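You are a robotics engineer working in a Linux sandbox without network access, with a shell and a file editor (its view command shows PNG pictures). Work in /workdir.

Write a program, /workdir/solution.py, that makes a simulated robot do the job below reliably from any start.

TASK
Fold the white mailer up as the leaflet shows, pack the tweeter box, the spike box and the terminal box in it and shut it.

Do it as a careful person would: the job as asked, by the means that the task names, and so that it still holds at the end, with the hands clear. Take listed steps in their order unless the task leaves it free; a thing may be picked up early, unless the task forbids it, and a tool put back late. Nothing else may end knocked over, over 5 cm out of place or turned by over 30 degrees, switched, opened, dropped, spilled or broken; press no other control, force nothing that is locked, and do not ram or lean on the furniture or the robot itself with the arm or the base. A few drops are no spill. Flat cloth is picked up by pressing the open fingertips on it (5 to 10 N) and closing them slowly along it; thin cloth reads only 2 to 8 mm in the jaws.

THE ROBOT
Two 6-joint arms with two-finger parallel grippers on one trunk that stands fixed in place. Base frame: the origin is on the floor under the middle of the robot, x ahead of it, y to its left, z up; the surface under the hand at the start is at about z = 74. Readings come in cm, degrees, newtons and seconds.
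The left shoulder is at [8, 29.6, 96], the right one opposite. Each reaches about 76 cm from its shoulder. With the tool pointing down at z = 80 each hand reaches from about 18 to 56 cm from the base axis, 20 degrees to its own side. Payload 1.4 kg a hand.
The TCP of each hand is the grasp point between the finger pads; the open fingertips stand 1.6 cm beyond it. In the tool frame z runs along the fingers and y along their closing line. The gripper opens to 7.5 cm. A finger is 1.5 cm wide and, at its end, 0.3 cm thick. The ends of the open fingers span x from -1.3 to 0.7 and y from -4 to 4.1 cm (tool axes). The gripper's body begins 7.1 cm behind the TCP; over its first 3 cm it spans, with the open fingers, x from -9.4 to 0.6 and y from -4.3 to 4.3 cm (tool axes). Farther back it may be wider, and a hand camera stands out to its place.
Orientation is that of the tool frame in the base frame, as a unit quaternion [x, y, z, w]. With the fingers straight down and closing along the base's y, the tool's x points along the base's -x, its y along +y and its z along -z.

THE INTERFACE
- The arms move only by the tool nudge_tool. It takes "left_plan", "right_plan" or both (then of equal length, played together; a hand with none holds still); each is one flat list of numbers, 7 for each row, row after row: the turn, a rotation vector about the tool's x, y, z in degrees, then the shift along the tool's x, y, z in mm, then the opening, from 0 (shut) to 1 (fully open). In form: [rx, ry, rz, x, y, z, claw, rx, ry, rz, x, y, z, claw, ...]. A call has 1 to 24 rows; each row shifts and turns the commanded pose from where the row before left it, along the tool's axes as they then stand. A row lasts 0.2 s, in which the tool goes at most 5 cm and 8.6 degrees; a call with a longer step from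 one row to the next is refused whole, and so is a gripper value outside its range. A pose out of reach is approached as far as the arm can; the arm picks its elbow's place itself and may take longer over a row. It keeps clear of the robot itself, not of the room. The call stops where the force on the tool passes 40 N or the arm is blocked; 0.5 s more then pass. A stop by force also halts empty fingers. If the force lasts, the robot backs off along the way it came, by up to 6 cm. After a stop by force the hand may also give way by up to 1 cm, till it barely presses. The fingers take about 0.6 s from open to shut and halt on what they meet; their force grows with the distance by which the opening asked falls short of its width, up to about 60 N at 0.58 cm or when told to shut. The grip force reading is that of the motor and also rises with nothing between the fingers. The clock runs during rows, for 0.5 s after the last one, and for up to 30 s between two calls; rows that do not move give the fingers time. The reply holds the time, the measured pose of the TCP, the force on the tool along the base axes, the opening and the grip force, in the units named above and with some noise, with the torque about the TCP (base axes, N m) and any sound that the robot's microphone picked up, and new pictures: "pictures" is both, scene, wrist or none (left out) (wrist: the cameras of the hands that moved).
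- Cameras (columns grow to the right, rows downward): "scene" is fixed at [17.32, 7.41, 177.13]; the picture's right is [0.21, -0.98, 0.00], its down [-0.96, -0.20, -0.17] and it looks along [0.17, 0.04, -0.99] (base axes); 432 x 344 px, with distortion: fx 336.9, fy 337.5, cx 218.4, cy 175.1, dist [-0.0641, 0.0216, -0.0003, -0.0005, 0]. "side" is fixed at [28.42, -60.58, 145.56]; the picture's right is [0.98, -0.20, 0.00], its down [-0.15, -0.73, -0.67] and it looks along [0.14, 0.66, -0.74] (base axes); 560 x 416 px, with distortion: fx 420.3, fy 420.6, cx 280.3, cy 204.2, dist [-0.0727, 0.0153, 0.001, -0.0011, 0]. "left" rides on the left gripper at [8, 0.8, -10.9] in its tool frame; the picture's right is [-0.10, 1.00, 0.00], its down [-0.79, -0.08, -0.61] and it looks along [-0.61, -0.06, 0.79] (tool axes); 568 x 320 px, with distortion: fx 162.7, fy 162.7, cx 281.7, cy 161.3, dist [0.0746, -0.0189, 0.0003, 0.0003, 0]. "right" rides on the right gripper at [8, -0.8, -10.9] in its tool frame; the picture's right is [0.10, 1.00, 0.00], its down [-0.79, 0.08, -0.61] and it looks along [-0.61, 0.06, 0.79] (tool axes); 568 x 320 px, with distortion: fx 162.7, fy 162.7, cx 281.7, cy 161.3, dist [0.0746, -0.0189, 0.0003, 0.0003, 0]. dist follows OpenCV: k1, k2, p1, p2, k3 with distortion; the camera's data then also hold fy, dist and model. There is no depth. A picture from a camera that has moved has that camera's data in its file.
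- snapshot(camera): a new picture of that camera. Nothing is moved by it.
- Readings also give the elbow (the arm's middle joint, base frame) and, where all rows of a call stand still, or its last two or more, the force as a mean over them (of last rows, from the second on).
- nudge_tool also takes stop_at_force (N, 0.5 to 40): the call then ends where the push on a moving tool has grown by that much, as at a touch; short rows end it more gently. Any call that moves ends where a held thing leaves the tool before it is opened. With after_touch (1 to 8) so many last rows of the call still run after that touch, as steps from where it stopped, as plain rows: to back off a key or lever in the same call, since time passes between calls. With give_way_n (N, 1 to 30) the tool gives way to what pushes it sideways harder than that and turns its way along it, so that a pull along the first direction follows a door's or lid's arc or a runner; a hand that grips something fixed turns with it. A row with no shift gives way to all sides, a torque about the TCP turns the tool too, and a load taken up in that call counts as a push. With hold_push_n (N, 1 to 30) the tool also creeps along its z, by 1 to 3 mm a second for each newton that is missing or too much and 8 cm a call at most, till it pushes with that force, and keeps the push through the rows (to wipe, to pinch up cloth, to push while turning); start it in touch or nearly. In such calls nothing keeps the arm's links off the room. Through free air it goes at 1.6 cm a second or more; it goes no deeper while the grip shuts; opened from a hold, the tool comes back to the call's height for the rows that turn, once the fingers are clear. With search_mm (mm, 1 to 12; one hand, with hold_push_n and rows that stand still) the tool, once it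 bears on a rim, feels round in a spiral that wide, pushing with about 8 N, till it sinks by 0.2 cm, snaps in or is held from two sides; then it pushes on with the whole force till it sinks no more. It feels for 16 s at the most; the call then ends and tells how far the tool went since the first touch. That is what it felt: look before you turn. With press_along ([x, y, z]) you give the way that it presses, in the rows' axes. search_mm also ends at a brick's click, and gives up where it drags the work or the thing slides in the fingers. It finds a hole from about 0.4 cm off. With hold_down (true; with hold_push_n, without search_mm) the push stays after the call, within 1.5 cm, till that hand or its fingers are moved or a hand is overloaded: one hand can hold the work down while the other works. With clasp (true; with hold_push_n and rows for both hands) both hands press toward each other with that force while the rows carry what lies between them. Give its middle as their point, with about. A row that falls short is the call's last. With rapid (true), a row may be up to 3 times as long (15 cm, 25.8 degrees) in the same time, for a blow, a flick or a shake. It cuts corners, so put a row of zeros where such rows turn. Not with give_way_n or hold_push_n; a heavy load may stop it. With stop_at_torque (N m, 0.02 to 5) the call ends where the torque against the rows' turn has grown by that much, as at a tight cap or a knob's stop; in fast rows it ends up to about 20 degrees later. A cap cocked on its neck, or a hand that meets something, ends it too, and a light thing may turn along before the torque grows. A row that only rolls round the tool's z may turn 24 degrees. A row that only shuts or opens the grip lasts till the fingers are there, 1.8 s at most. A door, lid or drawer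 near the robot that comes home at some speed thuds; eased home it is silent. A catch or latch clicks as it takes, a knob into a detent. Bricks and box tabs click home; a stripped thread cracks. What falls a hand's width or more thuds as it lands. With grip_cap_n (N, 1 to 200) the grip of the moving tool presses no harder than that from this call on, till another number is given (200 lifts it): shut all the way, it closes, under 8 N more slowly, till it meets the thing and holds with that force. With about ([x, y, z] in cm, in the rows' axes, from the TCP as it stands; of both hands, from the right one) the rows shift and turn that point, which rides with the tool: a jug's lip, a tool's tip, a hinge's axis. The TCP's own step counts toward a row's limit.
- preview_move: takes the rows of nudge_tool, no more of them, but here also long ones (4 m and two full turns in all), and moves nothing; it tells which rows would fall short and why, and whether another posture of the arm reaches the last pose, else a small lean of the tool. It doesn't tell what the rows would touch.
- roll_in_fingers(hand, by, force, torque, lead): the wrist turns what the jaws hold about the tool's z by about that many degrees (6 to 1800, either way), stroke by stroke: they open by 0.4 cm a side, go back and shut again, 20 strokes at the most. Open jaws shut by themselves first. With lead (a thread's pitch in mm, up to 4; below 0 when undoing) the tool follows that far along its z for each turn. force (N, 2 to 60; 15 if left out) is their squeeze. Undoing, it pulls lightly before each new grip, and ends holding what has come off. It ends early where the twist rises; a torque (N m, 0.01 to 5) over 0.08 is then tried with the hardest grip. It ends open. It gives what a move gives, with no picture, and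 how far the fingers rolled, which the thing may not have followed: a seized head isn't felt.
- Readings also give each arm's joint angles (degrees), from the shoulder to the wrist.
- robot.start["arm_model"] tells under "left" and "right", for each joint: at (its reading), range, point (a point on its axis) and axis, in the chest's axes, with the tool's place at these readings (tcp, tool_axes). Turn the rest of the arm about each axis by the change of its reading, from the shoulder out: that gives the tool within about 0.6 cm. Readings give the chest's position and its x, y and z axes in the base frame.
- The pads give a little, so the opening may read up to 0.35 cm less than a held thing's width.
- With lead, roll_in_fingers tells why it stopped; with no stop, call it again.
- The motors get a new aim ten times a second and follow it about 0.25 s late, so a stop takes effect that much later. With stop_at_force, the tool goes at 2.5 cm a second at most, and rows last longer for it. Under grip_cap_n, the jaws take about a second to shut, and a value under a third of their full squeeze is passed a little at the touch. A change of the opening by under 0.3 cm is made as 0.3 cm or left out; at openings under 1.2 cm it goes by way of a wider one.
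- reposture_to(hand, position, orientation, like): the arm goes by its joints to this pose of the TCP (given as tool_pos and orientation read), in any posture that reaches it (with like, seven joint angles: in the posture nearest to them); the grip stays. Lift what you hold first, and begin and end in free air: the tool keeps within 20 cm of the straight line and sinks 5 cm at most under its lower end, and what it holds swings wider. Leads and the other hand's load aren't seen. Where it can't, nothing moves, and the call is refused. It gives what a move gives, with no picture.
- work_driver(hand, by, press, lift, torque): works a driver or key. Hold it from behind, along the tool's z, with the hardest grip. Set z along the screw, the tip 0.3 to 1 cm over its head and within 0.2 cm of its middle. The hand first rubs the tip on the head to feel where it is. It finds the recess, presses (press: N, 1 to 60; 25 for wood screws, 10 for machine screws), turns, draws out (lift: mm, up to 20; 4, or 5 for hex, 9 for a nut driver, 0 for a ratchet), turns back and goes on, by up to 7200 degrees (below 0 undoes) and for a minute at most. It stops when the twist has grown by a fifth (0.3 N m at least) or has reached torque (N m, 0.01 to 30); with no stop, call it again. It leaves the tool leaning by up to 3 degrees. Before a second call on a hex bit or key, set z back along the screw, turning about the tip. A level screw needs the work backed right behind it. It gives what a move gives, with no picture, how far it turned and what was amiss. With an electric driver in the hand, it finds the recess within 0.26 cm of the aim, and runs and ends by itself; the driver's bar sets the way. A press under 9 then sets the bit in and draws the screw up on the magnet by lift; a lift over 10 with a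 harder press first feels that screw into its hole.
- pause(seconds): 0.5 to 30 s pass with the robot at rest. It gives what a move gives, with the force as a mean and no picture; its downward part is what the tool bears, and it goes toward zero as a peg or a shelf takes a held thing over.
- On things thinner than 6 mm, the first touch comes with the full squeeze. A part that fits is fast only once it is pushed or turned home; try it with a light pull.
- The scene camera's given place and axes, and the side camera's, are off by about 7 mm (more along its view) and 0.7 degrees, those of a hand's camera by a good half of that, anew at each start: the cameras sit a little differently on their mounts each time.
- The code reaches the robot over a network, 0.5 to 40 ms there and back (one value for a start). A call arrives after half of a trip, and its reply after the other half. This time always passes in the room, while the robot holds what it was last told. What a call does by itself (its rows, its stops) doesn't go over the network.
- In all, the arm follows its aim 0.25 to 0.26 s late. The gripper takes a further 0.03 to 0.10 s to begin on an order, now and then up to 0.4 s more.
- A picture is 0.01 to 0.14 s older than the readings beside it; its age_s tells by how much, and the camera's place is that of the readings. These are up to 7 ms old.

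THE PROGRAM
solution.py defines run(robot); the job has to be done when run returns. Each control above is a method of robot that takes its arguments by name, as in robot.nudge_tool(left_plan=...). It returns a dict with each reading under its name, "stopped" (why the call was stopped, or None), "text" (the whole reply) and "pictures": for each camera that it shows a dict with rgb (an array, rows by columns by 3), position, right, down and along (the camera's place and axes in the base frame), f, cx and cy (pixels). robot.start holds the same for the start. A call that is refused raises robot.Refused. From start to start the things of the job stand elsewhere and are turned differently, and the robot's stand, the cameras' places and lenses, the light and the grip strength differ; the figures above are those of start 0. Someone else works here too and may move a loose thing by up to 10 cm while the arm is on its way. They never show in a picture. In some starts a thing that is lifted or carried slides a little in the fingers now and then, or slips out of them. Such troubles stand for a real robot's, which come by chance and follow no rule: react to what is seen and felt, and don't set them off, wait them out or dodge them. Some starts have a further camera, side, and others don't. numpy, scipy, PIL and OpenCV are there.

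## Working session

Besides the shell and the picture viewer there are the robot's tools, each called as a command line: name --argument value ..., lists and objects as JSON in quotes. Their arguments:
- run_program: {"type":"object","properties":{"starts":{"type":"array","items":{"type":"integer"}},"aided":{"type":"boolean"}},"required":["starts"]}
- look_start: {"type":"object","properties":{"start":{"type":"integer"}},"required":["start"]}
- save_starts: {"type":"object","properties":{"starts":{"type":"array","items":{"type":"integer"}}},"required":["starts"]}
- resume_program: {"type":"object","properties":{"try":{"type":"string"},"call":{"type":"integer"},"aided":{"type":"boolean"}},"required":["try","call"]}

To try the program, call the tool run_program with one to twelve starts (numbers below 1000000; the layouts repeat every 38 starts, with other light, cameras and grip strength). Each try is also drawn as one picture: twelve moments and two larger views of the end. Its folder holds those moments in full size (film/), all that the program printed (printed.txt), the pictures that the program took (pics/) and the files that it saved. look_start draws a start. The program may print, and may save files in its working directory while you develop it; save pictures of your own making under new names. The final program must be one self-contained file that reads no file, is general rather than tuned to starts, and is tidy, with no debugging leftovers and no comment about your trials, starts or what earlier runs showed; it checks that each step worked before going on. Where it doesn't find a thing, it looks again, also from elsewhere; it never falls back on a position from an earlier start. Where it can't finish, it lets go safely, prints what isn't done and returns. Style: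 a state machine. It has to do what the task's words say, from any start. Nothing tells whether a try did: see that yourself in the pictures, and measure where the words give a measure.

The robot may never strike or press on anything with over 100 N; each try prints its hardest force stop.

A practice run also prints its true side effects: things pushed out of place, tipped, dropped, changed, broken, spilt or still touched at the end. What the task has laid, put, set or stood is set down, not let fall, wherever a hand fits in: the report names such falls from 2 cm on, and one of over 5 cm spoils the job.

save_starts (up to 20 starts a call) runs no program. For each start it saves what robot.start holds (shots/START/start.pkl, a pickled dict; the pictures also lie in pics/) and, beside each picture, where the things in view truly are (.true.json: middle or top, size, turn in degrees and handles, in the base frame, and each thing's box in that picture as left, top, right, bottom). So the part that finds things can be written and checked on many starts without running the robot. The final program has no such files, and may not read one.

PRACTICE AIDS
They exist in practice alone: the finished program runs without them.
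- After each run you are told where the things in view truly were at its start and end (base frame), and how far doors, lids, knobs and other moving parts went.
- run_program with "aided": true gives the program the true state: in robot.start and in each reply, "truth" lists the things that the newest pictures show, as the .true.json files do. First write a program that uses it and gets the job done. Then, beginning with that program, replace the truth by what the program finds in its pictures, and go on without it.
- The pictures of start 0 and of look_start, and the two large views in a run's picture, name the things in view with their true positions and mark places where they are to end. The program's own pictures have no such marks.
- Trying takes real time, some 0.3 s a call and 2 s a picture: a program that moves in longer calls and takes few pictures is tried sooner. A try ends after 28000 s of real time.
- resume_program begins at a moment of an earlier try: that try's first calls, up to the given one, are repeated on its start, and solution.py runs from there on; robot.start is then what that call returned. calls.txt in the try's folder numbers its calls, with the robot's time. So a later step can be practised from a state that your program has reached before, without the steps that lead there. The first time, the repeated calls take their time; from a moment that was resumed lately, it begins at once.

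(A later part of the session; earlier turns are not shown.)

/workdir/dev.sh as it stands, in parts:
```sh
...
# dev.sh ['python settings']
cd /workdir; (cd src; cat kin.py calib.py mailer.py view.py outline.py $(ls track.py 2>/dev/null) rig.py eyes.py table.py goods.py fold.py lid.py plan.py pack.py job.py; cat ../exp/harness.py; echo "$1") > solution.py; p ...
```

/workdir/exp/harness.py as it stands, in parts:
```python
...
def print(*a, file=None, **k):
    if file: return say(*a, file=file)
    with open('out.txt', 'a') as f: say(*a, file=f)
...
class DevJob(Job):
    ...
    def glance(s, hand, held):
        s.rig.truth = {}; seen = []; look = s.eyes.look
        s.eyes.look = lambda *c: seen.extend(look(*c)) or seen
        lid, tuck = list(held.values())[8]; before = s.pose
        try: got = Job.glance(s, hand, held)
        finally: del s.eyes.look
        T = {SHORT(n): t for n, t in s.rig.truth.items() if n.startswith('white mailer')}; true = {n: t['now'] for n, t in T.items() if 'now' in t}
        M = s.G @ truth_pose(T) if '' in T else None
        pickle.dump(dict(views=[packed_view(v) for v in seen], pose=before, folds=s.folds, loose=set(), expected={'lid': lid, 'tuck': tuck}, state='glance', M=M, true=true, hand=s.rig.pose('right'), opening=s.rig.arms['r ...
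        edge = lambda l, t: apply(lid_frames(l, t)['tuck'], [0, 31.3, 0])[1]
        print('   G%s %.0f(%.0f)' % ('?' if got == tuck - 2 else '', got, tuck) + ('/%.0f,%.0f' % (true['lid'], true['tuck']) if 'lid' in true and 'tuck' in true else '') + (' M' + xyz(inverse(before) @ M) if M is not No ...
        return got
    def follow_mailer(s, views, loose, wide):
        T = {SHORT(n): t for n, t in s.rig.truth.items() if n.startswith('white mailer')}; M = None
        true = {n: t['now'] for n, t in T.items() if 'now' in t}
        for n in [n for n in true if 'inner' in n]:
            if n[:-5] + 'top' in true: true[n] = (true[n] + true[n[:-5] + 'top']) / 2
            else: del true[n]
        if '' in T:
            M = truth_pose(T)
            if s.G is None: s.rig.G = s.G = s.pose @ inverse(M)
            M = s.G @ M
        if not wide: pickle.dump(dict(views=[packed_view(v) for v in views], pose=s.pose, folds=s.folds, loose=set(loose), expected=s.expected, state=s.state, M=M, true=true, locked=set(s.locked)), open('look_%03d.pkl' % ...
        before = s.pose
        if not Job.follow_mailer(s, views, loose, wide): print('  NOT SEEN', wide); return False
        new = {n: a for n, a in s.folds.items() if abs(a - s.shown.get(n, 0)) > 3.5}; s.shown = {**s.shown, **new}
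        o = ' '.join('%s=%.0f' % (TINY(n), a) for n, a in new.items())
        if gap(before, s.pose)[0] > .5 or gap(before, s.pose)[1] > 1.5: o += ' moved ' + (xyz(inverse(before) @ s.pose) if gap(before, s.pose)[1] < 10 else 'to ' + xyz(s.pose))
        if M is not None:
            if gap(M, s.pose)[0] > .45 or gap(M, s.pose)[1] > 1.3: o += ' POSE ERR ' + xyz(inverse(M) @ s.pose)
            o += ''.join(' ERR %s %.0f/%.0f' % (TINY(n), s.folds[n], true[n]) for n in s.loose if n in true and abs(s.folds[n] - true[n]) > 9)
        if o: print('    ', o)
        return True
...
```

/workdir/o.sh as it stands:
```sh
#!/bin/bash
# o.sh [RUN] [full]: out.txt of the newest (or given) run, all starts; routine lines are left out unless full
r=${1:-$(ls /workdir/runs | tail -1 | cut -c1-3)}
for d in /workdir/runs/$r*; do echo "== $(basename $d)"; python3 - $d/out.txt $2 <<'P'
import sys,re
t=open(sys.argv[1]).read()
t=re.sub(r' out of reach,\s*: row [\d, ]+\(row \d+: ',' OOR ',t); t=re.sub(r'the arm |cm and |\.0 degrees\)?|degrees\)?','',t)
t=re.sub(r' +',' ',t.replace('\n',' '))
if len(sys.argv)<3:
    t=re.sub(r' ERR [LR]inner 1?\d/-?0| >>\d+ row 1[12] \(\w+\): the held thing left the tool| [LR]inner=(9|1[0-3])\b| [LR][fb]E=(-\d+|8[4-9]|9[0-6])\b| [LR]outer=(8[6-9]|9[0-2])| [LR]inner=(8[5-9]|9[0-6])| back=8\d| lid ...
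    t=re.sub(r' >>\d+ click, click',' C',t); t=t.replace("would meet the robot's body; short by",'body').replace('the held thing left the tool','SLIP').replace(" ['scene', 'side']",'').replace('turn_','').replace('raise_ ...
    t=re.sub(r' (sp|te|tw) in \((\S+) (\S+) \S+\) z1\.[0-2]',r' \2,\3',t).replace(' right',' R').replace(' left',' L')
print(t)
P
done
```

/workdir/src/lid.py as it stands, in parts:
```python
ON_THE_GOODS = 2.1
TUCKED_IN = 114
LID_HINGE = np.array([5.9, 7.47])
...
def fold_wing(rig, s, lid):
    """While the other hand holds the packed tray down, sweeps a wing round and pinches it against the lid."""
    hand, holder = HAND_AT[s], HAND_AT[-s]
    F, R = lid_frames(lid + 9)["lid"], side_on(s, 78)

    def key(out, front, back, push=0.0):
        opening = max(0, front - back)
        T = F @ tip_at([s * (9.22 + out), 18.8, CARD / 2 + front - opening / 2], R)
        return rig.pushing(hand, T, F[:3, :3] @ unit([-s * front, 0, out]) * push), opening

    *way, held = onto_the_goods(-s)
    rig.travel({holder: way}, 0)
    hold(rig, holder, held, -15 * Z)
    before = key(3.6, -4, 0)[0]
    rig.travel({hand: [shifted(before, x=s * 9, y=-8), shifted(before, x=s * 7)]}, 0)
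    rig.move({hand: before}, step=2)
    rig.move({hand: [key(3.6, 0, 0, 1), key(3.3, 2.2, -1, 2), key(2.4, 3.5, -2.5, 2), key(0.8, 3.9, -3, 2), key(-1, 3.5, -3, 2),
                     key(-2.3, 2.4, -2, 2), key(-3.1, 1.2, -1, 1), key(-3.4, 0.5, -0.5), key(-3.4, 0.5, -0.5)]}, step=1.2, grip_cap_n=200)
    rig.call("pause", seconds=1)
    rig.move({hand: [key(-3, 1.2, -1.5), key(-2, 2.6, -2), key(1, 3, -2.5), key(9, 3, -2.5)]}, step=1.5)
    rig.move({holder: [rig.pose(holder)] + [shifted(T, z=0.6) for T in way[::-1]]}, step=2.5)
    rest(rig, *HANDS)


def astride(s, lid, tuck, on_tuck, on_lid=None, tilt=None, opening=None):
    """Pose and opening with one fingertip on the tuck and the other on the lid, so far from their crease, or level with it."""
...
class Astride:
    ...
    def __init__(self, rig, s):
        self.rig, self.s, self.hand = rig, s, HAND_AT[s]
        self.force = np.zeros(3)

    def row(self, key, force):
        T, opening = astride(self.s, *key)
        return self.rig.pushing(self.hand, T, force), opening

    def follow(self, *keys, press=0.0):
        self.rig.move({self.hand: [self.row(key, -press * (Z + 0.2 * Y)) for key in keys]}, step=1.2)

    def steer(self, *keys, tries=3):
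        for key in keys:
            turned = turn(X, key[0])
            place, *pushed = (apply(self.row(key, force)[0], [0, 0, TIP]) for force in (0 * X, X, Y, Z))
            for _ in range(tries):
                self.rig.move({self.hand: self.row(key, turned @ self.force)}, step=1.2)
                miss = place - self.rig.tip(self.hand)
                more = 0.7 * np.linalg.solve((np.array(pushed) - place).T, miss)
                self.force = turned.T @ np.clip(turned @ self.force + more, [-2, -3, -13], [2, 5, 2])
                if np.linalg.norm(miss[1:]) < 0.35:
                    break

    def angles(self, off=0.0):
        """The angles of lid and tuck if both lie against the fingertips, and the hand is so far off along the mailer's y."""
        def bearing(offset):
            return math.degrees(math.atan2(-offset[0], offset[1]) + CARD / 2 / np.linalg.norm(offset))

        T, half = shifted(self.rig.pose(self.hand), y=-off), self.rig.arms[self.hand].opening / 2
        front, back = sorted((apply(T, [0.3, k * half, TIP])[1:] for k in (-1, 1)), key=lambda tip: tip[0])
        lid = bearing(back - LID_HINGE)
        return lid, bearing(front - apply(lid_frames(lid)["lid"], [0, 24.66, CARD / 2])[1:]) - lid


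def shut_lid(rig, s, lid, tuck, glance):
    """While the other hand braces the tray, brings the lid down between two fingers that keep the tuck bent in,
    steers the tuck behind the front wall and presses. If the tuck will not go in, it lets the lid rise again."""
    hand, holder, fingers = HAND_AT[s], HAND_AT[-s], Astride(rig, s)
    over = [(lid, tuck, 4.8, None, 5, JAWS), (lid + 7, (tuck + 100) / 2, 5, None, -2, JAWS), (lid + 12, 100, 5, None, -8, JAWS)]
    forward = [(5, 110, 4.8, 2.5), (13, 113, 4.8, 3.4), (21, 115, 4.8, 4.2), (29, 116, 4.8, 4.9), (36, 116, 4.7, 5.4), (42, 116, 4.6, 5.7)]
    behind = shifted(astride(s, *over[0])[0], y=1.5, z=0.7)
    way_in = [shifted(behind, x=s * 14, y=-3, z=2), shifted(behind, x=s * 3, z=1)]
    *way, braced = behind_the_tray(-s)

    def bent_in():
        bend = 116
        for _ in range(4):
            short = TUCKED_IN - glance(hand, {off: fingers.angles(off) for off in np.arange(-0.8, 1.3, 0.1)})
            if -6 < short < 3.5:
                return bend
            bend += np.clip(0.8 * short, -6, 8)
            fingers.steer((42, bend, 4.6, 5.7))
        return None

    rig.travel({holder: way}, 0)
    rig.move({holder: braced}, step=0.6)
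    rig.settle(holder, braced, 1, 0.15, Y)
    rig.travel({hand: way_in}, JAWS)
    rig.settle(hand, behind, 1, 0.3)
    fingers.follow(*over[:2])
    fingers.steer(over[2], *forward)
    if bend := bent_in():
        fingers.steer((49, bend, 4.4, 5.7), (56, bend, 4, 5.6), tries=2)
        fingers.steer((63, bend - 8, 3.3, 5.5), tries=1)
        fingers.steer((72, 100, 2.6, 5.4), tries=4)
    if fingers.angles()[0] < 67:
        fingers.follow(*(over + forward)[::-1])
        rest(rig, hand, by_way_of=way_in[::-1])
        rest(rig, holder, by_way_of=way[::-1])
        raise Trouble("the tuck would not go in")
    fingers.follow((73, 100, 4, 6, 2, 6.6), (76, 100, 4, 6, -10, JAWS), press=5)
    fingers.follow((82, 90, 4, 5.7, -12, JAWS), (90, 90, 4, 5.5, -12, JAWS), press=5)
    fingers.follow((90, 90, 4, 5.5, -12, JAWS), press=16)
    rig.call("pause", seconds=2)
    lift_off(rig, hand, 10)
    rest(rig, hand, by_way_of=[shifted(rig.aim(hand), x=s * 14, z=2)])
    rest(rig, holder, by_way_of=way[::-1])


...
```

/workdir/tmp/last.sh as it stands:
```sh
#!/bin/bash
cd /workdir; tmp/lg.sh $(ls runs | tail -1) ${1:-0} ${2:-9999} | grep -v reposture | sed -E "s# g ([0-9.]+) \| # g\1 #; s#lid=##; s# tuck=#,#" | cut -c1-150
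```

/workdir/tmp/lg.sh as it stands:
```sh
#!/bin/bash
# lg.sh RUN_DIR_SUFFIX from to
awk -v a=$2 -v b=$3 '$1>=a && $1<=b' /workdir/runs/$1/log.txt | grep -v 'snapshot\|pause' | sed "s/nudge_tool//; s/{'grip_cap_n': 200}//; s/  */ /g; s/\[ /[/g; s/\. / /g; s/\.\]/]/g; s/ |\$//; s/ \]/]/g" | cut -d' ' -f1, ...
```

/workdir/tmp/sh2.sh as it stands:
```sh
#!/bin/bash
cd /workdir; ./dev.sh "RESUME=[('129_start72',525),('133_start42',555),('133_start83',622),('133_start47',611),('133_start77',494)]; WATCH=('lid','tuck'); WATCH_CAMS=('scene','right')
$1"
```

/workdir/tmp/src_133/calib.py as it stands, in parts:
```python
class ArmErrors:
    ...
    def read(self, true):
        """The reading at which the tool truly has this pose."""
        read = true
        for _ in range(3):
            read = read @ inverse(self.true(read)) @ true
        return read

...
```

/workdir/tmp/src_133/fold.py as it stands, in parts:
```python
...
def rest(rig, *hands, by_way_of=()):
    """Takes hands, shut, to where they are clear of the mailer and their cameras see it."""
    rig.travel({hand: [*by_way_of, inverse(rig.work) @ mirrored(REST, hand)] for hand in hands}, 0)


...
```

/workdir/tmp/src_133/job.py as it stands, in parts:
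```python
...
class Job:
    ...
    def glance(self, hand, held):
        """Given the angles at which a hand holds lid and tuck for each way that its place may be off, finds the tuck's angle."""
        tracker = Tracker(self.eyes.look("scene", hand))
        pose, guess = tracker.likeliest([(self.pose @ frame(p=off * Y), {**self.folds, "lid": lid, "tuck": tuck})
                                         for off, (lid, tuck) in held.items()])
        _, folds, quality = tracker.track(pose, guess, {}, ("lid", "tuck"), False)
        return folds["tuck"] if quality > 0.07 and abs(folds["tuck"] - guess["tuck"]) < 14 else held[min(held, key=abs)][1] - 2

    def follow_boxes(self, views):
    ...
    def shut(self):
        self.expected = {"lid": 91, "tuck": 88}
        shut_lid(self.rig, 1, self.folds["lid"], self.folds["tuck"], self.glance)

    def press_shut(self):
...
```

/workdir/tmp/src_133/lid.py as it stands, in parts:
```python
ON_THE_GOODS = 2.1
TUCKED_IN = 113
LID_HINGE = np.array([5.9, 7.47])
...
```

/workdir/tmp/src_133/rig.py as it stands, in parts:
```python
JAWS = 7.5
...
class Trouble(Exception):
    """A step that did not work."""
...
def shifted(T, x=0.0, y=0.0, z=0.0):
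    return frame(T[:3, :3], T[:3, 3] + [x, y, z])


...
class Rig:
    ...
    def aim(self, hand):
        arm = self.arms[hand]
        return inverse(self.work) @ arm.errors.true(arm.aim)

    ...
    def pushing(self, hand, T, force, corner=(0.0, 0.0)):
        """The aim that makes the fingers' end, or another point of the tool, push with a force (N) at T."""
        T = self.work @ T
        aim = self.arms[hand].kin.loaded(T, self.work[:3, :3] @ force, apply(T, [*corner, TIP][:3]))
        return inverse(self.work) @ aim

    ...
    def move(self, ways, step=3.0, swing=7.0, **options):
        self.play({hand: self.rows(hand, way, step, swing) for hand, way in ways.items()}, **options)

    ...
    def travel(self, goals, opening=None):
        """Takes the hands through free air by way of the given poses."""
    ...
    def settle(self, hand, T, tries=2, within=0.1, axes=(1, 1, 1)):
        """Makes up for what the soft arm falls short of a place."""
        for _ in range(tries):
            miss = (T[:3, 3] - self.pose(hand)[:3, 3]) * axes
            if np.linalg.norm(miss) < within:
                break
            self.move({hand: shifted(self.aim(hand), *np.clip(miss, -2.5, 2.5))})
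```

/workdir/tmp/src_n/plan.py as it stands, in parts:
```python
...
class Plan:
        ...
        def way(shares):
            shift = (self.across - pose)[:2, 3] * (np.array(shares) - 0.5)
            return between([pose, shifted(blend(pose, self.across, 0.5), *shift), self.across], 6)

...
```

resume_program --try "129_start72" --call 525 --aided true

```text
start 72: the program ran to its end; ended at 1012 s after 204 calls; force stops 0; side effects: none; picture: runs/134_start72/film.png
truly, at the start (base frame, cm): white mailer middle [45.3, -4.0, 74.1], turned -113.0 degrees; tweeter box middle [42.3, 24.1, 74.9], turned 70.0 degrees; white mailer inside top [45.6, -4.1, 74.3], turned -113.0 degrees; spike box middle [57.1, -36.5, 74.8], turned -53.0 degrees; terminal box middle [45.7, -34.5, 74.8], turned 25.0 degrees; white mailer front wall middle [36.5, -0.3, 74.1], turned to 0.0 degrees (shut 90.0, open 0.0); red lead middle [46.4, -68.0, 74.3]; white mailer left front ear middle [41.4, 11.3, 74.1], turned to -0.0 degrees (shut 90.0, open 0.0); white mailer right front ear middle [31.7, -12.1, 74.1], turned to -0.0 degrees (shut 90.0, open 0.0); white mailer left outer wall middle [50.6, 8.9, 74.1], turned to -0.0 degrees (shut 90.0, open 0.0); white mailer right outer wall middle [39.9, -16.9, 74.1], turned to -0.0 degrees (shut 90.0, open 0.0); white mailer left wall top middle [52.1, 12.6, 74.1], turned to 0.0 degrees (shut 90.0, open 0.0); white mailer right wall top middle [38.4, -20.6, 74.1], turned to 0.0 degrees (shut 90.0, open 0.0); red plug middle [58.8, -65.6, 74.7], turned -90.0 degrees; white mailer left inner wall middle [53.6, 16.2, 74.1], turned to 0.0 degrees (shut 90.0, open 0.0); white mailer back wall middle [54.1,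 -7.7, 74.1], turned to -0.0 degrees (shut 90.0, open 0.0)
truly, at the end (base frame, cm): white mailer middle [44.7, -4.0, 74.1], turned -92.0 degrees; tweeter box middle [45.2, -3.7, 75.2], turned 178.0 degrees; white mailer inside top [45.1, -4.0, 74.3], turned -92.0 degrees; spike box middle [45.1, 2.1, 75.1], turned -3.0 degrees; terminal box middle [44.5, -9.8, 75.1], turned -2.0 degrees; white mailer right lid wing middle [47.5, -13.1, 87.2], turned to 93.1 degrees (shut 90.0, open 0.0); white mailer right wall top middle [44.3, -14.0, 81.5], turned to 79.5 degrees (shut 90.0, open 0.0); white mailer right outer wall middle [44.3, -14.3, 77.8], turned to 89.7 degrees (shut 90.0, open 0.0); white mailer right inner wall middle [44.3, -13.6, 78.0], turned to 99.8 degrees (shut 90.0, open 0.0); white mailer tuck flap middle [47.3, -4.0, 93.7], turned to 75.2 degrees (shut 90.0, open 0.0); white mailer left lid wing middle [48.1, 5.1, 87.2], turned to 91.6 degrees (shut 90.0, open 0.0); white mailer left wall top middle [45.0, 6.1, 81.5], turned to 83.9 degrees (shut 90.0, open 0.0); white mailer left outer wall middle [45.0, 6.4, 77.8], turned to 89.6 degrees (shut 90.0, open 0.0); white mailer lid middle [50.6, -4.1, 87.2], turned to 1.0 degrees (shut 90.0, open 0.0); white mailer left inner wall middle [45.0, 5.7, 77.9], turned to 95.5 degrees (shut 90.0, open 0.0); white mailer front wall middle [38.8, -3.8, 77.8], turned to 90.0 degrees (shut 90.0, open 0.0)
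truly, parts that move: white mailer front wall turns from 90 (shut) to 0 (open) degrees: 0 at the start, 0 to 90 on the way, 90 at the end; white mailer left front ear turns from 90 (shut) to 0 (open) degrees: -0 at the start, -0 to 89.5 on the way, 89.5 at the end; white mailer right front ear turns from 90 (shut) to 0 (open) degrees: -0 at the start, -0 to -0 on the way, -0 at the end; white mailer left outer wall turns from 90 (shut) to 0 (open) degrees: -0 at the start, -0 to 89.7 on the way, 89.6 at the end; white mailer right outer wall turns from 90 (shut) to 0 (open) degrees: -0 at the start, -0 to 89.7 on the way, 89.7 at the end; white mailer left wall top turns from 90 (shut) to 0 (open) degrees: 0 at the start, 0 to 85.3 on the way, 83.9 at the end; white mailer right wall top turns from 90 (shut) to 0 (open) degrees: 0 at the start, 0 to 80.9 on the way, 79.5 at the end; white mailer left inner wall turns from 90 (shut) to 0 (open) degrees: 0 at the start, 0 to 95.5 on the way, 95.5 at the end
GIVE UP slide failed again and again
```

```bash
cd /workdir && ./o.sh; tmp/last.sh
```

```text
== 134_start72
#525 shut G 118(118)/26,127 M(0.1 -0.7 -1) >>598 row 2 (right): SLIP >>607 row 2 (right): SLIP >>625 row 1 (right): SLIP shut: the tuck would not go in tuck=85 Rwing=82 moved (3.2 -3.7 -1) POSE ERR (-0.1 -4.1 -9) ERR tuck 85/65 ERR lid -21/1 ERR Rwing 82/93 #654 slide lid=-25 Rwing=76 moved (3.9 -4.0 0) POSE ERR (-0.2 -6.1 -0) ERR Rwing 76/93 ERR tuck 86/75 ERR lid -25/1 #679 slide tuck=90 Lwing=86 moved (3.8 -3.9 0) POSE ERR (-0.1 -6.4 2) ERR Rwing 77/93 ERR tuck 90/75 ERR lid -29/1 #704 slide lid=-32 moved (3.7 -4.0 -0) POSE ERR (-0.3 -6.6 2) ERR Rwing 78/93 ERR tuck 92/75 ERR lid -32/1 GIVE UP slide failed again and again t=1012 real 242 
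526 l [-1.5 7.8 4.5] z [64 -8] aim [-1.4 7.8 4.5] F [-1 -2 1] g0.0 -12 ?
529 l [-1.6 6.7 4] z [64 -8] aim [-1.4 6.8 4.5] F [-0 -2 -0] g0.0 -12 ?
532 l [-1.6 7 4.3] z [64 -8] aim [-1.4 7 4.5] F [0 -3 2] g0.0 -12 ?
535 r [4 10.3 24.9] z [-40 4] aim [4.3 10.2 24.7] F [1 -3 -1] g7.5 -12,53 a5.9 b8.7 d16.9
538 r [1.7 10 23.5] z [-40 4] aim [1.8 10.1 23.6] F [1 -3 -2] g7.5 -12,53 a4.7 b7.5 d15.5
541 r [1.3 6.1 21] z [-40 -1] aim [1.3 5.6 20.7] F [-1 5 2] g7.5 -1,64 a4.2 b4.3 d13.9
544 r [1.2 4.4 18.6] z [-40 -6] aim [1.3 4.4 17.7] F [0 1 4] g7.5 6,84 a4.1 b3.4 d12.6
547 r [1.2 4.1 18] z [-39 -7] aim [1.3 4.4 17] F [2 -2 3] g7.5 7,91 a4.1 b3.7 d12.2
550 r [1.2 4.2 17.8] z [-39 -7] aim [1.3 4.5 16.8] F [0 -1 4] g7.5 7,94 a4.0 b3.9 d12.0
553 r [1.3 2.5 16.9] z [-37 -7] aim [1.3 3.3 16] F [0 -1 4] g4.8 12,108 a3.9 b2.7 d11.1
556 r [1.4 2.6 16.9] z [-37 -6] aim [1.3 3.6 16] F [-0 -1 3] g4.8 11,107 a3.8 b2.7 d11.1
559 r [1.2 2.3 16.2] z [-33 -5] aim [1.1 3 15.1] F [1 0 5] g4.8 14,115 a3.9 b3.2 d10.6
562 r [1.2 1.7 15.7] z [-32 -6] aim [1.1 2.7 14.8] F [1 -2 3] g4.8 18,116 a4.0 b3.6 d10.6
565 r [1.1 1.2 14.8] z [-28 -5] aim [1 2.3 14] F [1 -2 2] g5.2 21,120 a4.5 b4.3 d10.3
568 r [0.9 1 13.8] z [-23 -3] aim [0.9 1.6 13.1] F [-1 0 2] g5.5 19,123 a6.0 b5.0 d9.8
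571 r [0.9 1 13.6] z [-23 -2] aim [1.1 1.1 12.9] F [-0 -1 3] g5.4 17,126 a6.4 b5.2 d9.6
574 r [0.9 0.9 13.6] z [-23 -2] aim [1.4 0.5 12.9] F [-1 2 1] g5.4 17,126 a6.4 b5.2 d9.7
577 r [0.9 0.6 13.1] z [-19 -0] aim [1.6 -0.4 12] F [-1 1 4] g5.5 20,127 a6.6 b5.5 d9.5 M(-0.0 -0.3 -1)
580 r [0.8 0.4 13] z [-19 -0] aim [1.8 -1.1 11.7] F [-2 2 4] g5.5 20,127 a6.7 b5.6 d9.6 M(-0.0 -0.3 -1)
583 r [0.9 0.3 12.9] z [-19 -1] aim [2.1 -1.6 11.5] F [-1 -0 4] g5.5 21,126 a6.8 b5.6 d9.7 M(-0.0 -0.3 -1)
586 r [1.1 -0.4 12.2] z [-15 2] aim [2.3 -2.3 10.5] F [-1 2 3] g5.8 24,127 a7.1 b6.0 d9.6 M(0.0 -0.7 -1)
589 r [1.1 -0.5 12.2] z [-15 1] aim [2.4 -2.6 10.3] F [-1 2 5] g5.8 25,127 a7.1 b6.1 d9.7 M(0.1 -0.7 -1)
592 r [1.1 -0.5 12] z [-15 1] aim [2.5 -2.7 10.1] F [-2 2 6] g5.8 26,127 a7.1 b6.2 d9.6 M(0.1 -0.7 -1)
598 r [1.1 -0.4 11.5] z [-15 7] aim [2.7 -3.3 9.2] F [1 1 3] g5.7 28,132 a7.3 b6.4 d8.9 M(0.1 -0.9 -1)
601 l [-1.5 6.8 4.1] z [64 -8] aim [-1.4 7 4.5] F [-0 2 -1] g0.0 r [1.1 -0.7 11.2] z [-15 7] aim [2.7 -3.3 9.2] F [-0 1 5] g 5.7 | 29,131 a7.5 b6.6 d9
604 r [1.1 -0.8 11.2] z [-15 7] aim [2.8 -3.6 9.2] F [-1 4 7] g5.7 29,131 a7.5 b6.6 d9.2 M(0.1 -0.9 -1)
607 r [1 -0 11.3] z [-15 14] aim [3 -4.1 8.4] F [0 0 1] g5.4 22,133 a8.2 b6.5 d8.1 M(0.1 -1.1 -1)
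610 l [-1.4 6.8 4.2] z [64 -8] aim [-1.4 7 4.5] F [1 -0 -2] g0.0 r [1.2 -1.3 10.9] z [-15 10] aim [3 -4.1 8.4] F [-1 3 8] g 5.5 | 23,133 a8.5 b7.0 d8.
613 r [1.2 -1.4 10.8] z [-15 10] aim [3 -4.3 8.1] F [1 2 7] g5.5 23,133 a8.6 b7.1 d8.3 M(0.2 -2.2 -1)
616 r [1.2 -1.6 10.1] z [-15 10] aim [3 -4.5 7.5] F [0 2 6] g5.5 25,134 a8.9 b7.7 d8.0 M(0.2 -2.5 -1)
619 r [1.2 -1.7 9.7] z [-15 13] aim [3 -4.9 6.6] F [-1 1 7] g5.5 29,136 a8.9 b7.9 d7.9 M(0.2 -2.6 -1)
622 r [1.2 -2.1 9.6] z [-15 12] aim [3.1 -5.6 6.3] F [1 -0 11] g5.8 28,132 a9.2 b8.0 d8.1 M(0.2 -2.9 -1)
625 r [1.3 -1.6 10] z [-15 13] aim [3.1 -6 5.9] F [1 -2 2] g5.9 25,131 a9.1 b7.8 d7.7 M(0.2 -2.9 -1)
628 l [-1.5 7 4.2] z [64 -8] aim [-1.4 7 4.5] F [-0 -1 0] g0.0 r [1.2 -2 9.8] z [-15 12] aim [3.1 -6 5.9] F [3 -0 12] g 5.7 | 25,132 a9.4 b8.0 d7.9 M(
631 r [1.2 -2 9.7] z [-15 12] aim [3.2 -6.5 5.5] F [3 -1 14] g5.7 25,132 a9.4 b8.0 d7.9 M(0.2 -2.9 -1)
634 r [1.2 7.4 21.7] z [-40 1] aim [1.3 7.9 22.4] F [-0 1 2] g7.5 -10,62 a5.3 b4.2 d14.2 M(1.5 0.0 1)
637 r [1.2 7.8 22.1] z [-40 1] aim [1.3 8.7 23] F [-0 -2 -1] g7.5 -11,58 a5.2 b4.7 d14.4 M(1.5 0.0 1)
640 r [29 -5.5 19.2] z [0 11] aim [28.8 -6.3 19.4] F [0 -0 -1] g0.0 1,65 M(2.7 0.3 9)
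644 l [-29.2 -5.4 19.9] z [0 11] aim [-29.2 -5.5 19.4] F [0 1 1] g0.0 1,65 M(2.7 0.3 8)
648 l [35.2 28.9 93.7] z [10 0] aim [35.3 29 93.4] F [1 -1 2] g0.0 r [35.3 -29.2 93.4] z [10 -0] aim [35.3 -29 93.4] F [-0 0 0] g 0.0 | 1,65 M(41.5 -2
655 l [-4.9 -6 9] z [15 0] aim [-5 -5.9 9] F [0 1 0] g4.5 1,75 M(0.7 4.3 9)
658 l [-4.9 -6 4.9] z [15 0] aim [-5 -5.9 5] F [1 1 1] g4.5 1,75 M(0.7 4.3 9)
661 l [-5 -6.1 4.8] z [15 -0] aim [-5 -5.9 5] F [-0 0 0] g0.0 1,75 M(0.7 4.3 9)
664 l [-8.1 -2.5 5.3] z [16 -1] aim [-8.5 -1.9 5] F [-0 -1 2] g0.0 1,75 M(0.5 4.9 6)
667 l [-5 -6.7 5.2] z [15 -2] aim [-5 -5.9 5] F [-0 -2 1] g4.5 1,75 M(4.1 2.1 0)
670 l [-5.1 -6.8 12] z [15 -2] aim [-5 -6.7 12.2] F [0 -0 -1] g4.5 1,75 M(4.1 2.1 0)
673 l [-29 -6.2 19.6] z [0 10] aim [-29 -6.2 19.4] F [-0 1 0] g0.0 1,75 M(4.1 2.1 0)
680 l [-4.9 -6 9] z [15 0] aim [-5 -5.9 9] F [1 2 1] g4.5 1,75 M(0.2 6.1 0)
683 l [-5 -5.9 5.2] z [15 0] aim [-5 -5.9 5] F [-0 0 0] g4.5 1,75 M(0.2 6.1 0)
686 l [-5.2 -6 5] z [15 -0] aim [-5 -5.9 5] F [-1 -0 0] g0.0 1,75 M(0.2 6.1 0)
689 l [-9 -1.8 5] z [15 0] aim [-8.9 -1.9 5] F [-0 -1 -0] g0.0 1,75 M(0.2 6.1 0)
692 l [-5.3 -6.1 5] z [15 -1] aim [-5 -5.9 5] F [-0 -1 0] g4.5 1,75 M(4.1 2.5 -2)
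695 l [-5.5 -6.1 11.8] z [14 -1] aim [-5.3 -6.1 12] F [-0 -0 -1] g4.5 1,75 M(4.1 2.5 -2)
698 l [-29 -6.3 19.4] z [-0 10] aim [-29 -6.2 19.4] F [-1 -1 -1] g0.0 1,75 M(4.2 2.5 -2)
705 l [-5.2 -5.8 9] z [15 0] aim [-5 -5.9 9] F [-1 -1 0] g4.5 1,75 M(0.3 6.4 -2)
708 l [-5.1 -5.9 5] z [15 -0] aim [-5 -5.9 5] F [-1 1 1] g4.5 1,75 M(0.3 6.4 -2)
711 l [-5.2 -6 4.8] z [15 -0] aim [-5 -5.9 5] F [-1 0 0] g0.0 1,75 M(0.3 6.4 -2)
714 l [-8.9 -1.9 5.1] z [15 -0] aim [-8.9 -2 5] F [-0 -1 2] g0.0 1,75 M(0.3 6.4 -2)
717 l [-5.1 -6 5.1] z [15 -0] aim [-5 -5.9 5] F [-1 -0 0] g4.5 1,75 M(4.2 2.6 -2)
720 l [-5.3 -6.1 11.9] z [14 -1] aim [-5.1 -6 12.1] F [2 1 -1] g4.5 1,75 M(4.2 2.6 -2)
723 l [-28.9 -6.3 19.5] z [0 10] aim [-29 -6.2 19.4] F [-0 1 -0] g0.0 1,75 M(4.2 2.6 -2)
```

```bash
cd /workdir && python3 - <<'P'
p='src/lid.py'; t=open(p).read()
old=t[t.index('    over = [(lid, tuck, 4.8'):t.index('    behind = shifted(astride')]
new='''    over = [(lid, tuck, 4.8, None, 5, JAWS), (lid + 13, tuck + 10, 4.8, None, 0, JAWS), (lid / 2 + 15, tuck / 2 + 52, 4.8, None, -5, JAWS)]
    forward = [(17, 96, 4.8, None, -8, 7), (25, 103, 4.8, 4), (33, 107, 4.8, 5), (42, 110, 4.7, 5.7)]
'''
t=t.replace(old,new)
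old=t[t.index('    def bent_in():'):t.index('    rig.travel({holder: way}, 0)\n    rig.move({holder: braced}')]
new='''    def bent_in():
        bend = forward[-1][1]
        for _ in range(5):
            seen = glance(hand, {off: fingers.angles(off) for off in np.arange(-0.8, 1.3, 0.1)})
            if seen["lid"] < 32 or seen["tuck"] > TUCKED_IN - 3:
                return seen["lid"] > 32 and bend
            bend += min(0.8 * (TUCKED_IN - seen["tuck"]), 7)
            fingers.steer((42, bend, 4.7, 5.7))
        return False

'''
t=t.replace(old,new)
t=t.replace("""    fingers.follow(*over[:2])
    fingers.steer(over[2], *forward)
""","""    fingers.follow(over[0])
    fingers.steer(*over[1:], tries=1)
    fingers.steer(*forward)
""")
t=t.replace("""        fingers.follow(*(over + forward)[::-1])
        rest(rig, hand, by_way_of=way_in[::-1])
""","""        fingers.follow(*forward[::-1])
        rig.move({hand: [JAWS, shifted(rig.aim(hand), z=8), shifted(rig.aim(hand), x=s * 14, z=9)]}, step=2)
        rest(rig, hand)
""")
t=t.replace("""        raise Trouble("the tuck would not go in")
""","""        return False
""").replace("""    rest(rig, holder, by_way_of=way[::-1])


def press_lid""","""    rest(rig, holder, by_way_of=way[::-1])
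    return True


def press_lid""").replace('TUCKED_IN = 114','TUCKED_IN = 113')
open(p,'w').write(t)
p='src/job.py'; t=open(p).read()
t=t.replace("""        return folds["tuck"] if quality > 0.07 and abs(folds["tuck"] - guess["tuck"]) < 14 else held[min(held, key=abs)][1] - 2
""","""        return folds if quality > 0.07 and abs(folds["tuck"] - guess["tuck"]) < 14 else dict(zip(("lid", "tuck"), held[min(held, key=abs)]))
""").replace("for each way that its place may be off, finds the tuck's angle.","for each way that its place may be off, finds the true ones.")
t=t.replace("""        self.expected = {"lid": 91, "tuck": 88}
        shut_lid(self.rig, 1, self.folds["lid"], self.folds["tuck"], self.glance)
""","""        self.expected = {"lid": 0, "tuck": 66}
        if shut_lid(self.rig, 1, self.folds["lid"], self.folds["tuck"], self.glance):
            self.expected = {"lid": 91, "tuck": 88}
""")
open(p,'w').write(t)
p='exp/harness.py'; t=open(p).read()
t=t.replace("""print('   G%s %.0f(%.0f)' % ('?' if got == tuck - 2 else '', got, tuck)""","""print('   G%s %.0f,%.0f(%.0f,%.0f)' % ('?' if len(got) == 2 else '', got['lid'], got['tuck'], lid, tuck)""")
open(p,'w').write(t)
P
cat > tmp/last.sh <<'E'
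#!/bin/bash
cd /workdir; r=${3:-$(ls runs | tail -1)}; tmp/lg.sh $r ${1:-0} ${2:-9999} | grep -v reposture | sed -E "s#^([0-9]+) l .* \| r #\1 R #; s# g ([0-9.]+) \| # g\1 #; s#lid=##; s# tuck=#,#; s# z \[-?[0-9]+ (-?[0-9]+)\] aim# t\1#; s#\[-?[0-9.]+ (-?[0-9.]+) (-?[0-9.]+)\]#[\1 \2]#g" | cut -c1-120
E
tmp/sh2.sh "STOP_AT=('slide',)"
```

```text
(no output)
```

resume_program --try "129_start72" --call 525 --aided true

```text
start 72: the program ran to its end; ended at 935 s after 103 calls; force stops 0; side effects: none; picture: runs/135_start72/film.png
truly, at the start (base frame, cm): white mailer middle [45.3, -4.0, 74.1], turned -113.0 degrees; tweeter box middle [42.3, 24.1, 74.9], turned 70.0 degrees; white mailer inside top [45.6, -4.1, 74.3], turned -113.0 degrees; spike box middle [57.1, -36.5, 74.8], turned -53.0 degrees; terminal box middle [45.7, -34.5, 74.8], turned 25.0 degrees; white mailer front wall middle [36.5, -0.3, 74.1], turned to 0.0 degrees (shut 90.0, open 0.0); red lead middle [46.4, -68.0, 74.3]; white mailer left front ear middle [41.4, 11.3, 74.1], turned to -0.0 degrees (shut 90.0, open 0.0); white mailer right front ear middle [31.7, -12.1, 74.1], turned to -0.0 degrees (shut 90.0, open 0.0); white mailer left outer wall middle [50.6, 8.9, 74.1], turned to -0.0 degrees (shut 90.0, open 0.0); white mailer right outer wall middle [39.9, -16.9, 74.1], turned to -0.0 degrees (shut 90.0, open 0.0); white mailer left wall top middle [52.1, 12.6, 74.1], turned to 0.0 degrees (shut 90.0, open 0.0); white mailer right wall top middle [38.4, -20.6, 74.1], turned to 0.0 degrees (shut 90.0, open 0.0); red plug middle [58.8, -65.6, 74.7], turned -90.0 degrees; white mailer left inner wall middle [53.6, 16.2, 74.1], turned to 0.0 degrees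 (shut 90.0, open 0.0); white mailer back wall middle [54.1, -7.7, 74.1], turned to -0.0 degrees (shut 90.0, open 0.0)
truly, at the end (base frame, cm): white mailer middle [41.4, 0.1, 74.1], turned -89.0 degrees; spike box middle [41.7, 6.0, 75.1], turned -1.0 degrees; white mailer right wall top middle [41.6, -9.9, 81.5], turned to 80.7 degrees (shut 90.0, open 0.0); white mailer left wall top middle [41.3, 10.2, 81.5], turned to 85.2 degrees (shut 90.0, open 0.0); white mailer right outer wall middle [41.6, -10.2, 77.8], turned to 89.7 degrees (shut 90.0, open 0.0); white mailer left outer wall middle [41.3, 10.5, 77.8], turned to 89.6 degrees (shut 90.0, open 0.0); white mailer right inner wall middle [41.6, -9.5, 78.0], turned to 98.6 degrees (shut 90.0, open 0.0); white mailer right lid wing middle [41.7, -8.9, 78.5], turned to 93.6 degrees (shut 90.0, open 0.0); white mailer left inner wall middle [41.3, 9.8, 77.9], turned to 94.3 degrees (shut 90.0, open 0.0); white mailer left lid wing middle [41.5, 9.2, 78.5], turned to 92.1 degrees (shut 90.0, open 0.0); white mailer lid middle [41.5, 0.1, 81.2], turned to 91.3 degrees (shut 90.0, open 0.0); white mailer front wall middle [35.5, 0.1, 77.8], turned to 89.3 degrees (shut 90.0, open 0.0); white mailer tuck flap middle [35.8, 0.1, 77.7], turned to 88.4 degrees (shut 90.0, open 0.0); white mailer back wall middle [47.3, 0.2, 77.8], turned to 91.0 degrees (shut 90.0, open 0.0)
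truly, parts that move: white mailer front wall turns from 90 (shut) to 0 (open) degrees: 0 at the start, 0 to 89.6 on the way, 89.3 at the end; white mailer left front ear turns from 90 (shut) to 0 (open) degrees: -0 at the start, -0 to -0 on the way, -0 at the end; white mailer right front ear turns from 90 (shut) to 0 (open) degrees: -0 at the start, -0 to 89.5 on the way, 89.5 at the end; white mailer left outer wall turns from 90 (shut) to 0 (open) degrees: -0 at the start, -0 to 89.6 on the way, 89.6 at the end; white mailer right outer wall turns from 90 (shut) to 0 (open) degrees: -0 at the start, -0 to 89.7 on the way, 89.7 at the end; white mailer left wall top turns from 90 (shut) to 0 (open) degrees: 0 at the start, 0 to 85.3 on the way, 85.2 at the end; white mailer right wall top turns from 90 (shut) to 0 (open) degrees: 0 at the start, 0 to 80.9 on the way, 80.7 at the end; white mailer left inner wall turns from 90 (shut) to 0 (open) degrees: 0 at the start, 0 to 94.3 on the way, 94.3 at the end
DONE
```

```bash
cd /workdir && ./o.sh; tmp/last.sh
```

```text
== 135_start72
#525 shut G 39,116(40,112)/36,116 M(-0.0 -0.2 0) >>589 row 3 (right): SLIP lid=91 tuck=90 DONE t=935 real 120 
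526 l [7.9 4.6] t-8 [7.8 4.5] F [1 1] g0.0 -12 ?
529 l [6.7 3.8] t-8 [6.8 4.5] F [1 -1] g0.0 -12 ?
532 l [6.7 3.9] t-8 [7 4.5] F [-0 -1] g0.0 -12 ?
535 r [10.3 24.8] t4 [10.2 24.7] F [-3 -2] g7.5 -12,53 a5.8 b8.6 d16.8
538 r [9.9 23.3] t3 [10.1 23.6] F [1 1] g7.5 -12,53 a4.6 b7.3 d15.4
541 r [8.8 22.8] t3 [8.7 23] F [3 1] g7.5 -10,54 a4.7 b6.2 d14.9
544 r [5.5 21.5] t1 [4.9 21.4] F [4 1] g7.5 -0,62 a4.8 b4.1 d14.4
547 r [2.7 19.4] t-4 [2.5 18.9] F [0 2] g7.5 10,70 a4.9 b2.6 d13.9
550 r [1.1 16.9] t-8 [1.4 16] F [0 3] g7.2 18,85 a4.9 b3.2 d12.8
553 r [1.2 16.3] t-8 [1.7 15.6] F [-2 3] g7.2 19,92 a4.9 b3.7 d12.3
556 r [1.3 16.1] t-8 [2 15.7] F [1 3] g7.2 19,95 a4.8 b4.0 d12.1
559 r [0.1 14.9] t-7 [0.9 14.4] F [1 3] g5.8 24,104 a5.0 b4.0 d11.5
562 r [-0.4 13.7] t-5 [0.5 13] F [0 3] g6.1 30,109 a5.1 b4.8 d11.2
565 r [-0.5 13.4] t-5 [0.5 12.8] F [-2 4] g6.1 31,109 a5.2 b5.0 d11.1
568 r [-0.8 12.1] t-1 [0.2 11.6] F [2 4] g6.1 36,116 a5.5 b5.7 d10.6
574 r [-1 11.4] t4 [-0.2 11] F [-0 2] g6.1 41,118 a5.6 b6.0 d10.4
577 r [-1.1 11.4] t4 [-0.6 10.8] F [0 3] g6.1 41,118 a5.7 b5.9 d10.5
580 r [-1.2 10.8] t9 [-1 10.2] F [-1 3] g5.8 45,122 a5.7 b6.0 d10.2
583 r [-1.3 10.7] t9 [-1.5 10] F [-1 3] g5.8 45,121 a5.7 b6.0 d10.2
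586 r [-1.3 10.6] t9 [-2.1 9.4] F [-0 4] g5.9 46,122 a5.8 b6.1 d10.2
589 r [-1.2 10.3] t13 [-2.9 8.2] F [-0 1] g5.9 48,124 a5.9 b6.2 d9.9 M(-0.1 -0.2 -0)
592 R [-1.6 9.8] t13 [-2.9 8.2] F [1 6] g5.8 52,123 a5.7 b6.2 d10.2 M(-0.1 -0.3 -0)
595 r [-1.8 9.6] t12 [-3.6 7.7] F [1 6] g5.8 55,122 a5.4 b6.2 d10.4 M(-0.1 -0.3 -0)
598 r [-2 9.4] t12 [-4.2 7.4] F [0 7] g5.8 57,121 a5.1 b6.1 d10.5 M(-0.1 -0.3 -0)
601 r [-2.3 9.1] t11 [-4.7 7.2] F [1 5] g5.8 62,119 a4.5 b6.0 d10.8 M(-0.1 -0.3 -0)
604 r [-3 9] t-9 [-4.1 8.1] F [-1 4] g7.5 79,99 a1.1 b6.5 d12.4 M(-0.1 -0.3 -0)
607 r [-3.2 8.1] t-10 [-4.7 7] F [2 6] g7.5 91,88 a1.6 b6.4 d12.5 M(-0.1 -0.3 -0)
610 r [-3.3 7.8] t-10 [-6.9 4] F [4 17] g7.5 91,88 a1.5 b6.3 d12.6 M(-0.1 -0.4 -0)
614 r [-3.1 17.6] t-10 [-3.3 17.8] F [0 0] g7.5 91,88 a10.9 b11.5 d16.3 M(-0.1 -0.4 -0)
617 r [-6.3 19.3] t9 [-6.3 19.4] F [0 0] g0.0 91,88 M(-0.1 -0.4 -0)
621 l [-5.5 20.1] t11 [-5.5 19.4] F [2 1] g0.0 91,88 M(-0.1 -0.3 -0)
```

```bash
cd /workdir && python3 - <<'P'
p='src/lid.py'; t=open(p).read()
t=t.replace("""        self.force = np.zeros(3)

    def row(self, key, force):
        T, opening = astride(self.s, *key)
        return self.rig.pushing(self.hand, T, force), opening
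""","""        self.force, self.back = np.zeros(3), 0.0

    def row(self, key, force):
        T, opening = astride(self.s, *key)
        return self.rig.pushing(self.hand, shifted(T, y=self.back), force), opening
""")
t=t.replace("""    def angles(self, off=0.0):""","""    def angles(self, off):""")
old=t[t.index('    forward = [(17, 96'):t.index('    behind = shifted(astride')]
t=t.replace(old,"""    forward = [(17, 98, 4.6, None, -8, 7), (25, 105, 4.6, 3.9), (33, 109, 4.6, 4.8), (42, 112, 4.6, 5.5)]
""")
t=t.replace("over = [(lid, tuck, 4.8, None, 5, JAWS), (lid + 13, tuck + 10, 4.8, None, 0, JAWS), (lid / 2 + 15, tuck / 2 + 52, 4.8, None, -5, JAWS)]",
 "over = [(lid, tuck, 4.6, None, 5, JAWS), (lid + 13, tuck + 10, 4.6, None, 0, JAWS), (lid / 2 + 15, tuck / 2 + 52, 4.6, None, -5, JAWS)]")
old=t[t.index('    def bent_in():'):t.index('    rig.travel({holder: way}, 0)\n    rig.move({holder: braced}')]
new='''    def bent_in():
        for _ in range(5):
            seen = glance(hand, {off: fingers.angles(off) for off in np.arange(-1.2, 1.3, 0.1)})
            short = TUCKED_IN - seen["tuck"]
            if seen["lid"] < 30 or abs(short) < 3.2:
                return seen["lid"] > 30
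            fingers.back += np.clip(0.065 * short, -0.6, 0.6)
            fingers.steer(forward[-1], within=0.2)
        return False

'''
t=t.replace(old,new)
t=t.replace("def steer(self, *keys, tries=3):","def steer(self, *keys, tries=3, within=0.35):").replace("< 0.35:\n                    break","< within:\n                    break")
t=t.replace("""    fingers.steer(*forward)
    if bend := bent_in():
        fingers.steer((49, bend, 4.4, 5.7), (56, bend, 4, 5.6), tries=2)
        fingers.steer((63, bend - 8, 3.3, 5.5), tries=1)
        fingers.steer((72, 100, 2.6, 5.4), tries=4)
    if fingers.angles()[0] < 67:
""","""    fingers.back = -ahead
    fingers.steer(*forward)
    if bent_in():
        fingers.steer((49, 112, 4.4, 5.5), (56, 111, 4, 5.5), tries=2)
        fingers.steer((63, 106, 3.3, 5.4), tries=1)
        fingers.steer((72, 100, 2.6, 5.3), tries=5)
    if fingers.angles(fingers.back)[0] < 66:
""").replace("def shut_lid(rig, s, lid, tuck, glance):","def shut_lid(rig, s, lid, tuck, ahead, glance):")
open(p,'w').write(t)
p='src/job.py'; t=open(p).read()
t=t.replace("""self.folds["tuck"], self.glance):""","""self.folds["tuck"], 0.35 * min(self.tries["shut",], 3), self.glance):""")
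open(p,'w').write(t)
p='exp/harness.py'; t=open(p).read()
t=t.replace("list(held.values())[8]","list(held.values())[12]")
open(p,'w').write(t)
P
tmp/sh2.sh "STOP_AT=('slide',)"
```

```text
(no output)
```

resume_program --try "129_start72" --call 525 --aided true

```text
start 72: the program ran to its end; ended at 940 s after 101 calls; force stops 0; side effects: none; picture: runs/136_start72/film.png
truly, at the start (base frame, cm): white mailer middle [45.3, -4.0, 74.1], turned -113.0 degrees; tweeter box middle [42.3, 24.1, 74.9], turned 70.0 degrees; white mailer inside top [45.6, -4.1, 74.3], turned -113.0 degrees; spike box middle [57.1, -36.5, 74.8], turned -53.0 degrees; terminal box middle [45.7, -34.5, 74.8], turned 25.0 degrees; white mailer front wall middle [36.5, -0.3, 74.1], turned to 0.0 degrees (shut 90.0, open 0.0); red lead middle [46.4, -68.0, 74.3]; white mailer left front ear middle [41.4, 11.3, 74.1], turned to -0.0 degrees (shut 90.0, open 0.0); white mailer right front ear middle [31.7, -12.1, 74.1], turned to -0.0 degrees (shut 90.0, open 0.0); white mailer left outer wall middle [50.6, 8.9, 74.1], turned to -0.0 degrees (shut 90.0, open 0.0); white mailer right outer wall middle [39.9, -16.9, 74.1], turned to -0.0 degrees (shut 90.0, open 0.0); white mailer left wall top middle [52.1, 12.6, 74.1], turned to 0.0 degrees (shut 90.0, open 0.0); white mailer right wall top middle [38.4, -20.6, 74.1], turned to 0.0 degrees (shut 90.0, open 0.0); red plug middle [58.8, -65.6, 74.7], turned -90.0 degrees; white mailer left inner wall middle [53.6, 16.2, 74.1], turned to 0.0 degrees (shut 90.0, open 0.0); white mailer back wall middle [54.1, -7.7, 74.1], turned to -0.0 degrees (shut 90.0, open 0.0)
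truly, at the end (base frame, cm): white mailer middle [41.7, 0.1, 74.1], turned -89.0 degrees; spike box middle [42.0, 6.0, 75.1], turned -1.0 degrees; white mailer right wall top middle [41.9, -9.9, 81.5], turned to 80.7 degrees (shut 90.0, open 0.0); white mailer left wall top middle [41.6, 10.1, 81.5], turned to 85.1 degrees (shut 90.0, open 0.0); white mailer right outer wall middle [41.9, -10.2, 77.8], turned to 89.7 degrees (shut 90.0, open 0.0); white mailer left outer wall middle [41.6, 10.5, 77.8], turned to 89.6 degrees (shut 90.0, open 0.0); white mailer right inner wall middle [41.9, -9.5, 78.0], turned to 98.7 degrees (shut 90.0, open 0.0); white mailer left inner wall middle [41.6, 9.8, 77.9], turned to 94.3 degrees (shut 90.0, open 0.0); white mailer right lid wing middle [42.0, -8.9, 78.5], turned to 93.5 degrees (shut 90.0, open 0.0); white mailer left lid wing middle [41.7, 9.2, 78.5], turned to 92.1 degrees (shut 90.0, open 0.0); white mailer lid middle [41.8, 0.1, 81.2], turned to 91.3 degrees (shut 90.0, open 0.0); white mailer front wall middle [35.8, 0.0, 77.8], turned to 89.3 degrees (shut 90.0, open 0.0); white mailer tuck flap middle [36.1, 0.0, 77.7], turned to 88.4 degrees (shut 90.0, open 0.0); white mailer back wall middle [47.6, 0.2, 77.8], turned to 91.0 degrees (shut 90.0, open 0.0)
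truly, parts that move: white mailer front wall turns from 90 (shut) to 0 (open) degrees: 0 at the start, 0 to 89.6 on the way, 89.3 at the end; white mailer left front ear turns from 90 (shut) to 0 (open) degrees: -0 at the start, -0 to -0 on the way, -0 at the end; white mailer right front ear turns from 90 (shut) to 0 (open) degrees: -0 at the start, -0 to 89.5 on the way, 89.5 at the end; white mailer left outer wall turns from 90 (shut) to 0 (open) degrees: -0 at the start, -0 to 89.6 on the way, 89.6 at the end; white mailer right outer wall turns from 90 (shut) to 0 (open) degrees: -0 at the start, -0 to 89.7 on the way, 89.7 at the end; white mailer left wall top turns from 90 (shut) to 0 (open) degrees: 0 at the start, 0 to 85.3 on the way, 85.1 at the end; white mailer right wall top turns from 90 (shut) to 0 (open) degrees: 0 at the start, 0 to 80.9 on the way, 80.7 at the end; white mailer left inner wall turns from 90 (shut) to 0 (open) degrees: 0 at the start, 0 to 94.3 on the way, 94.3 at the end
DONE
```

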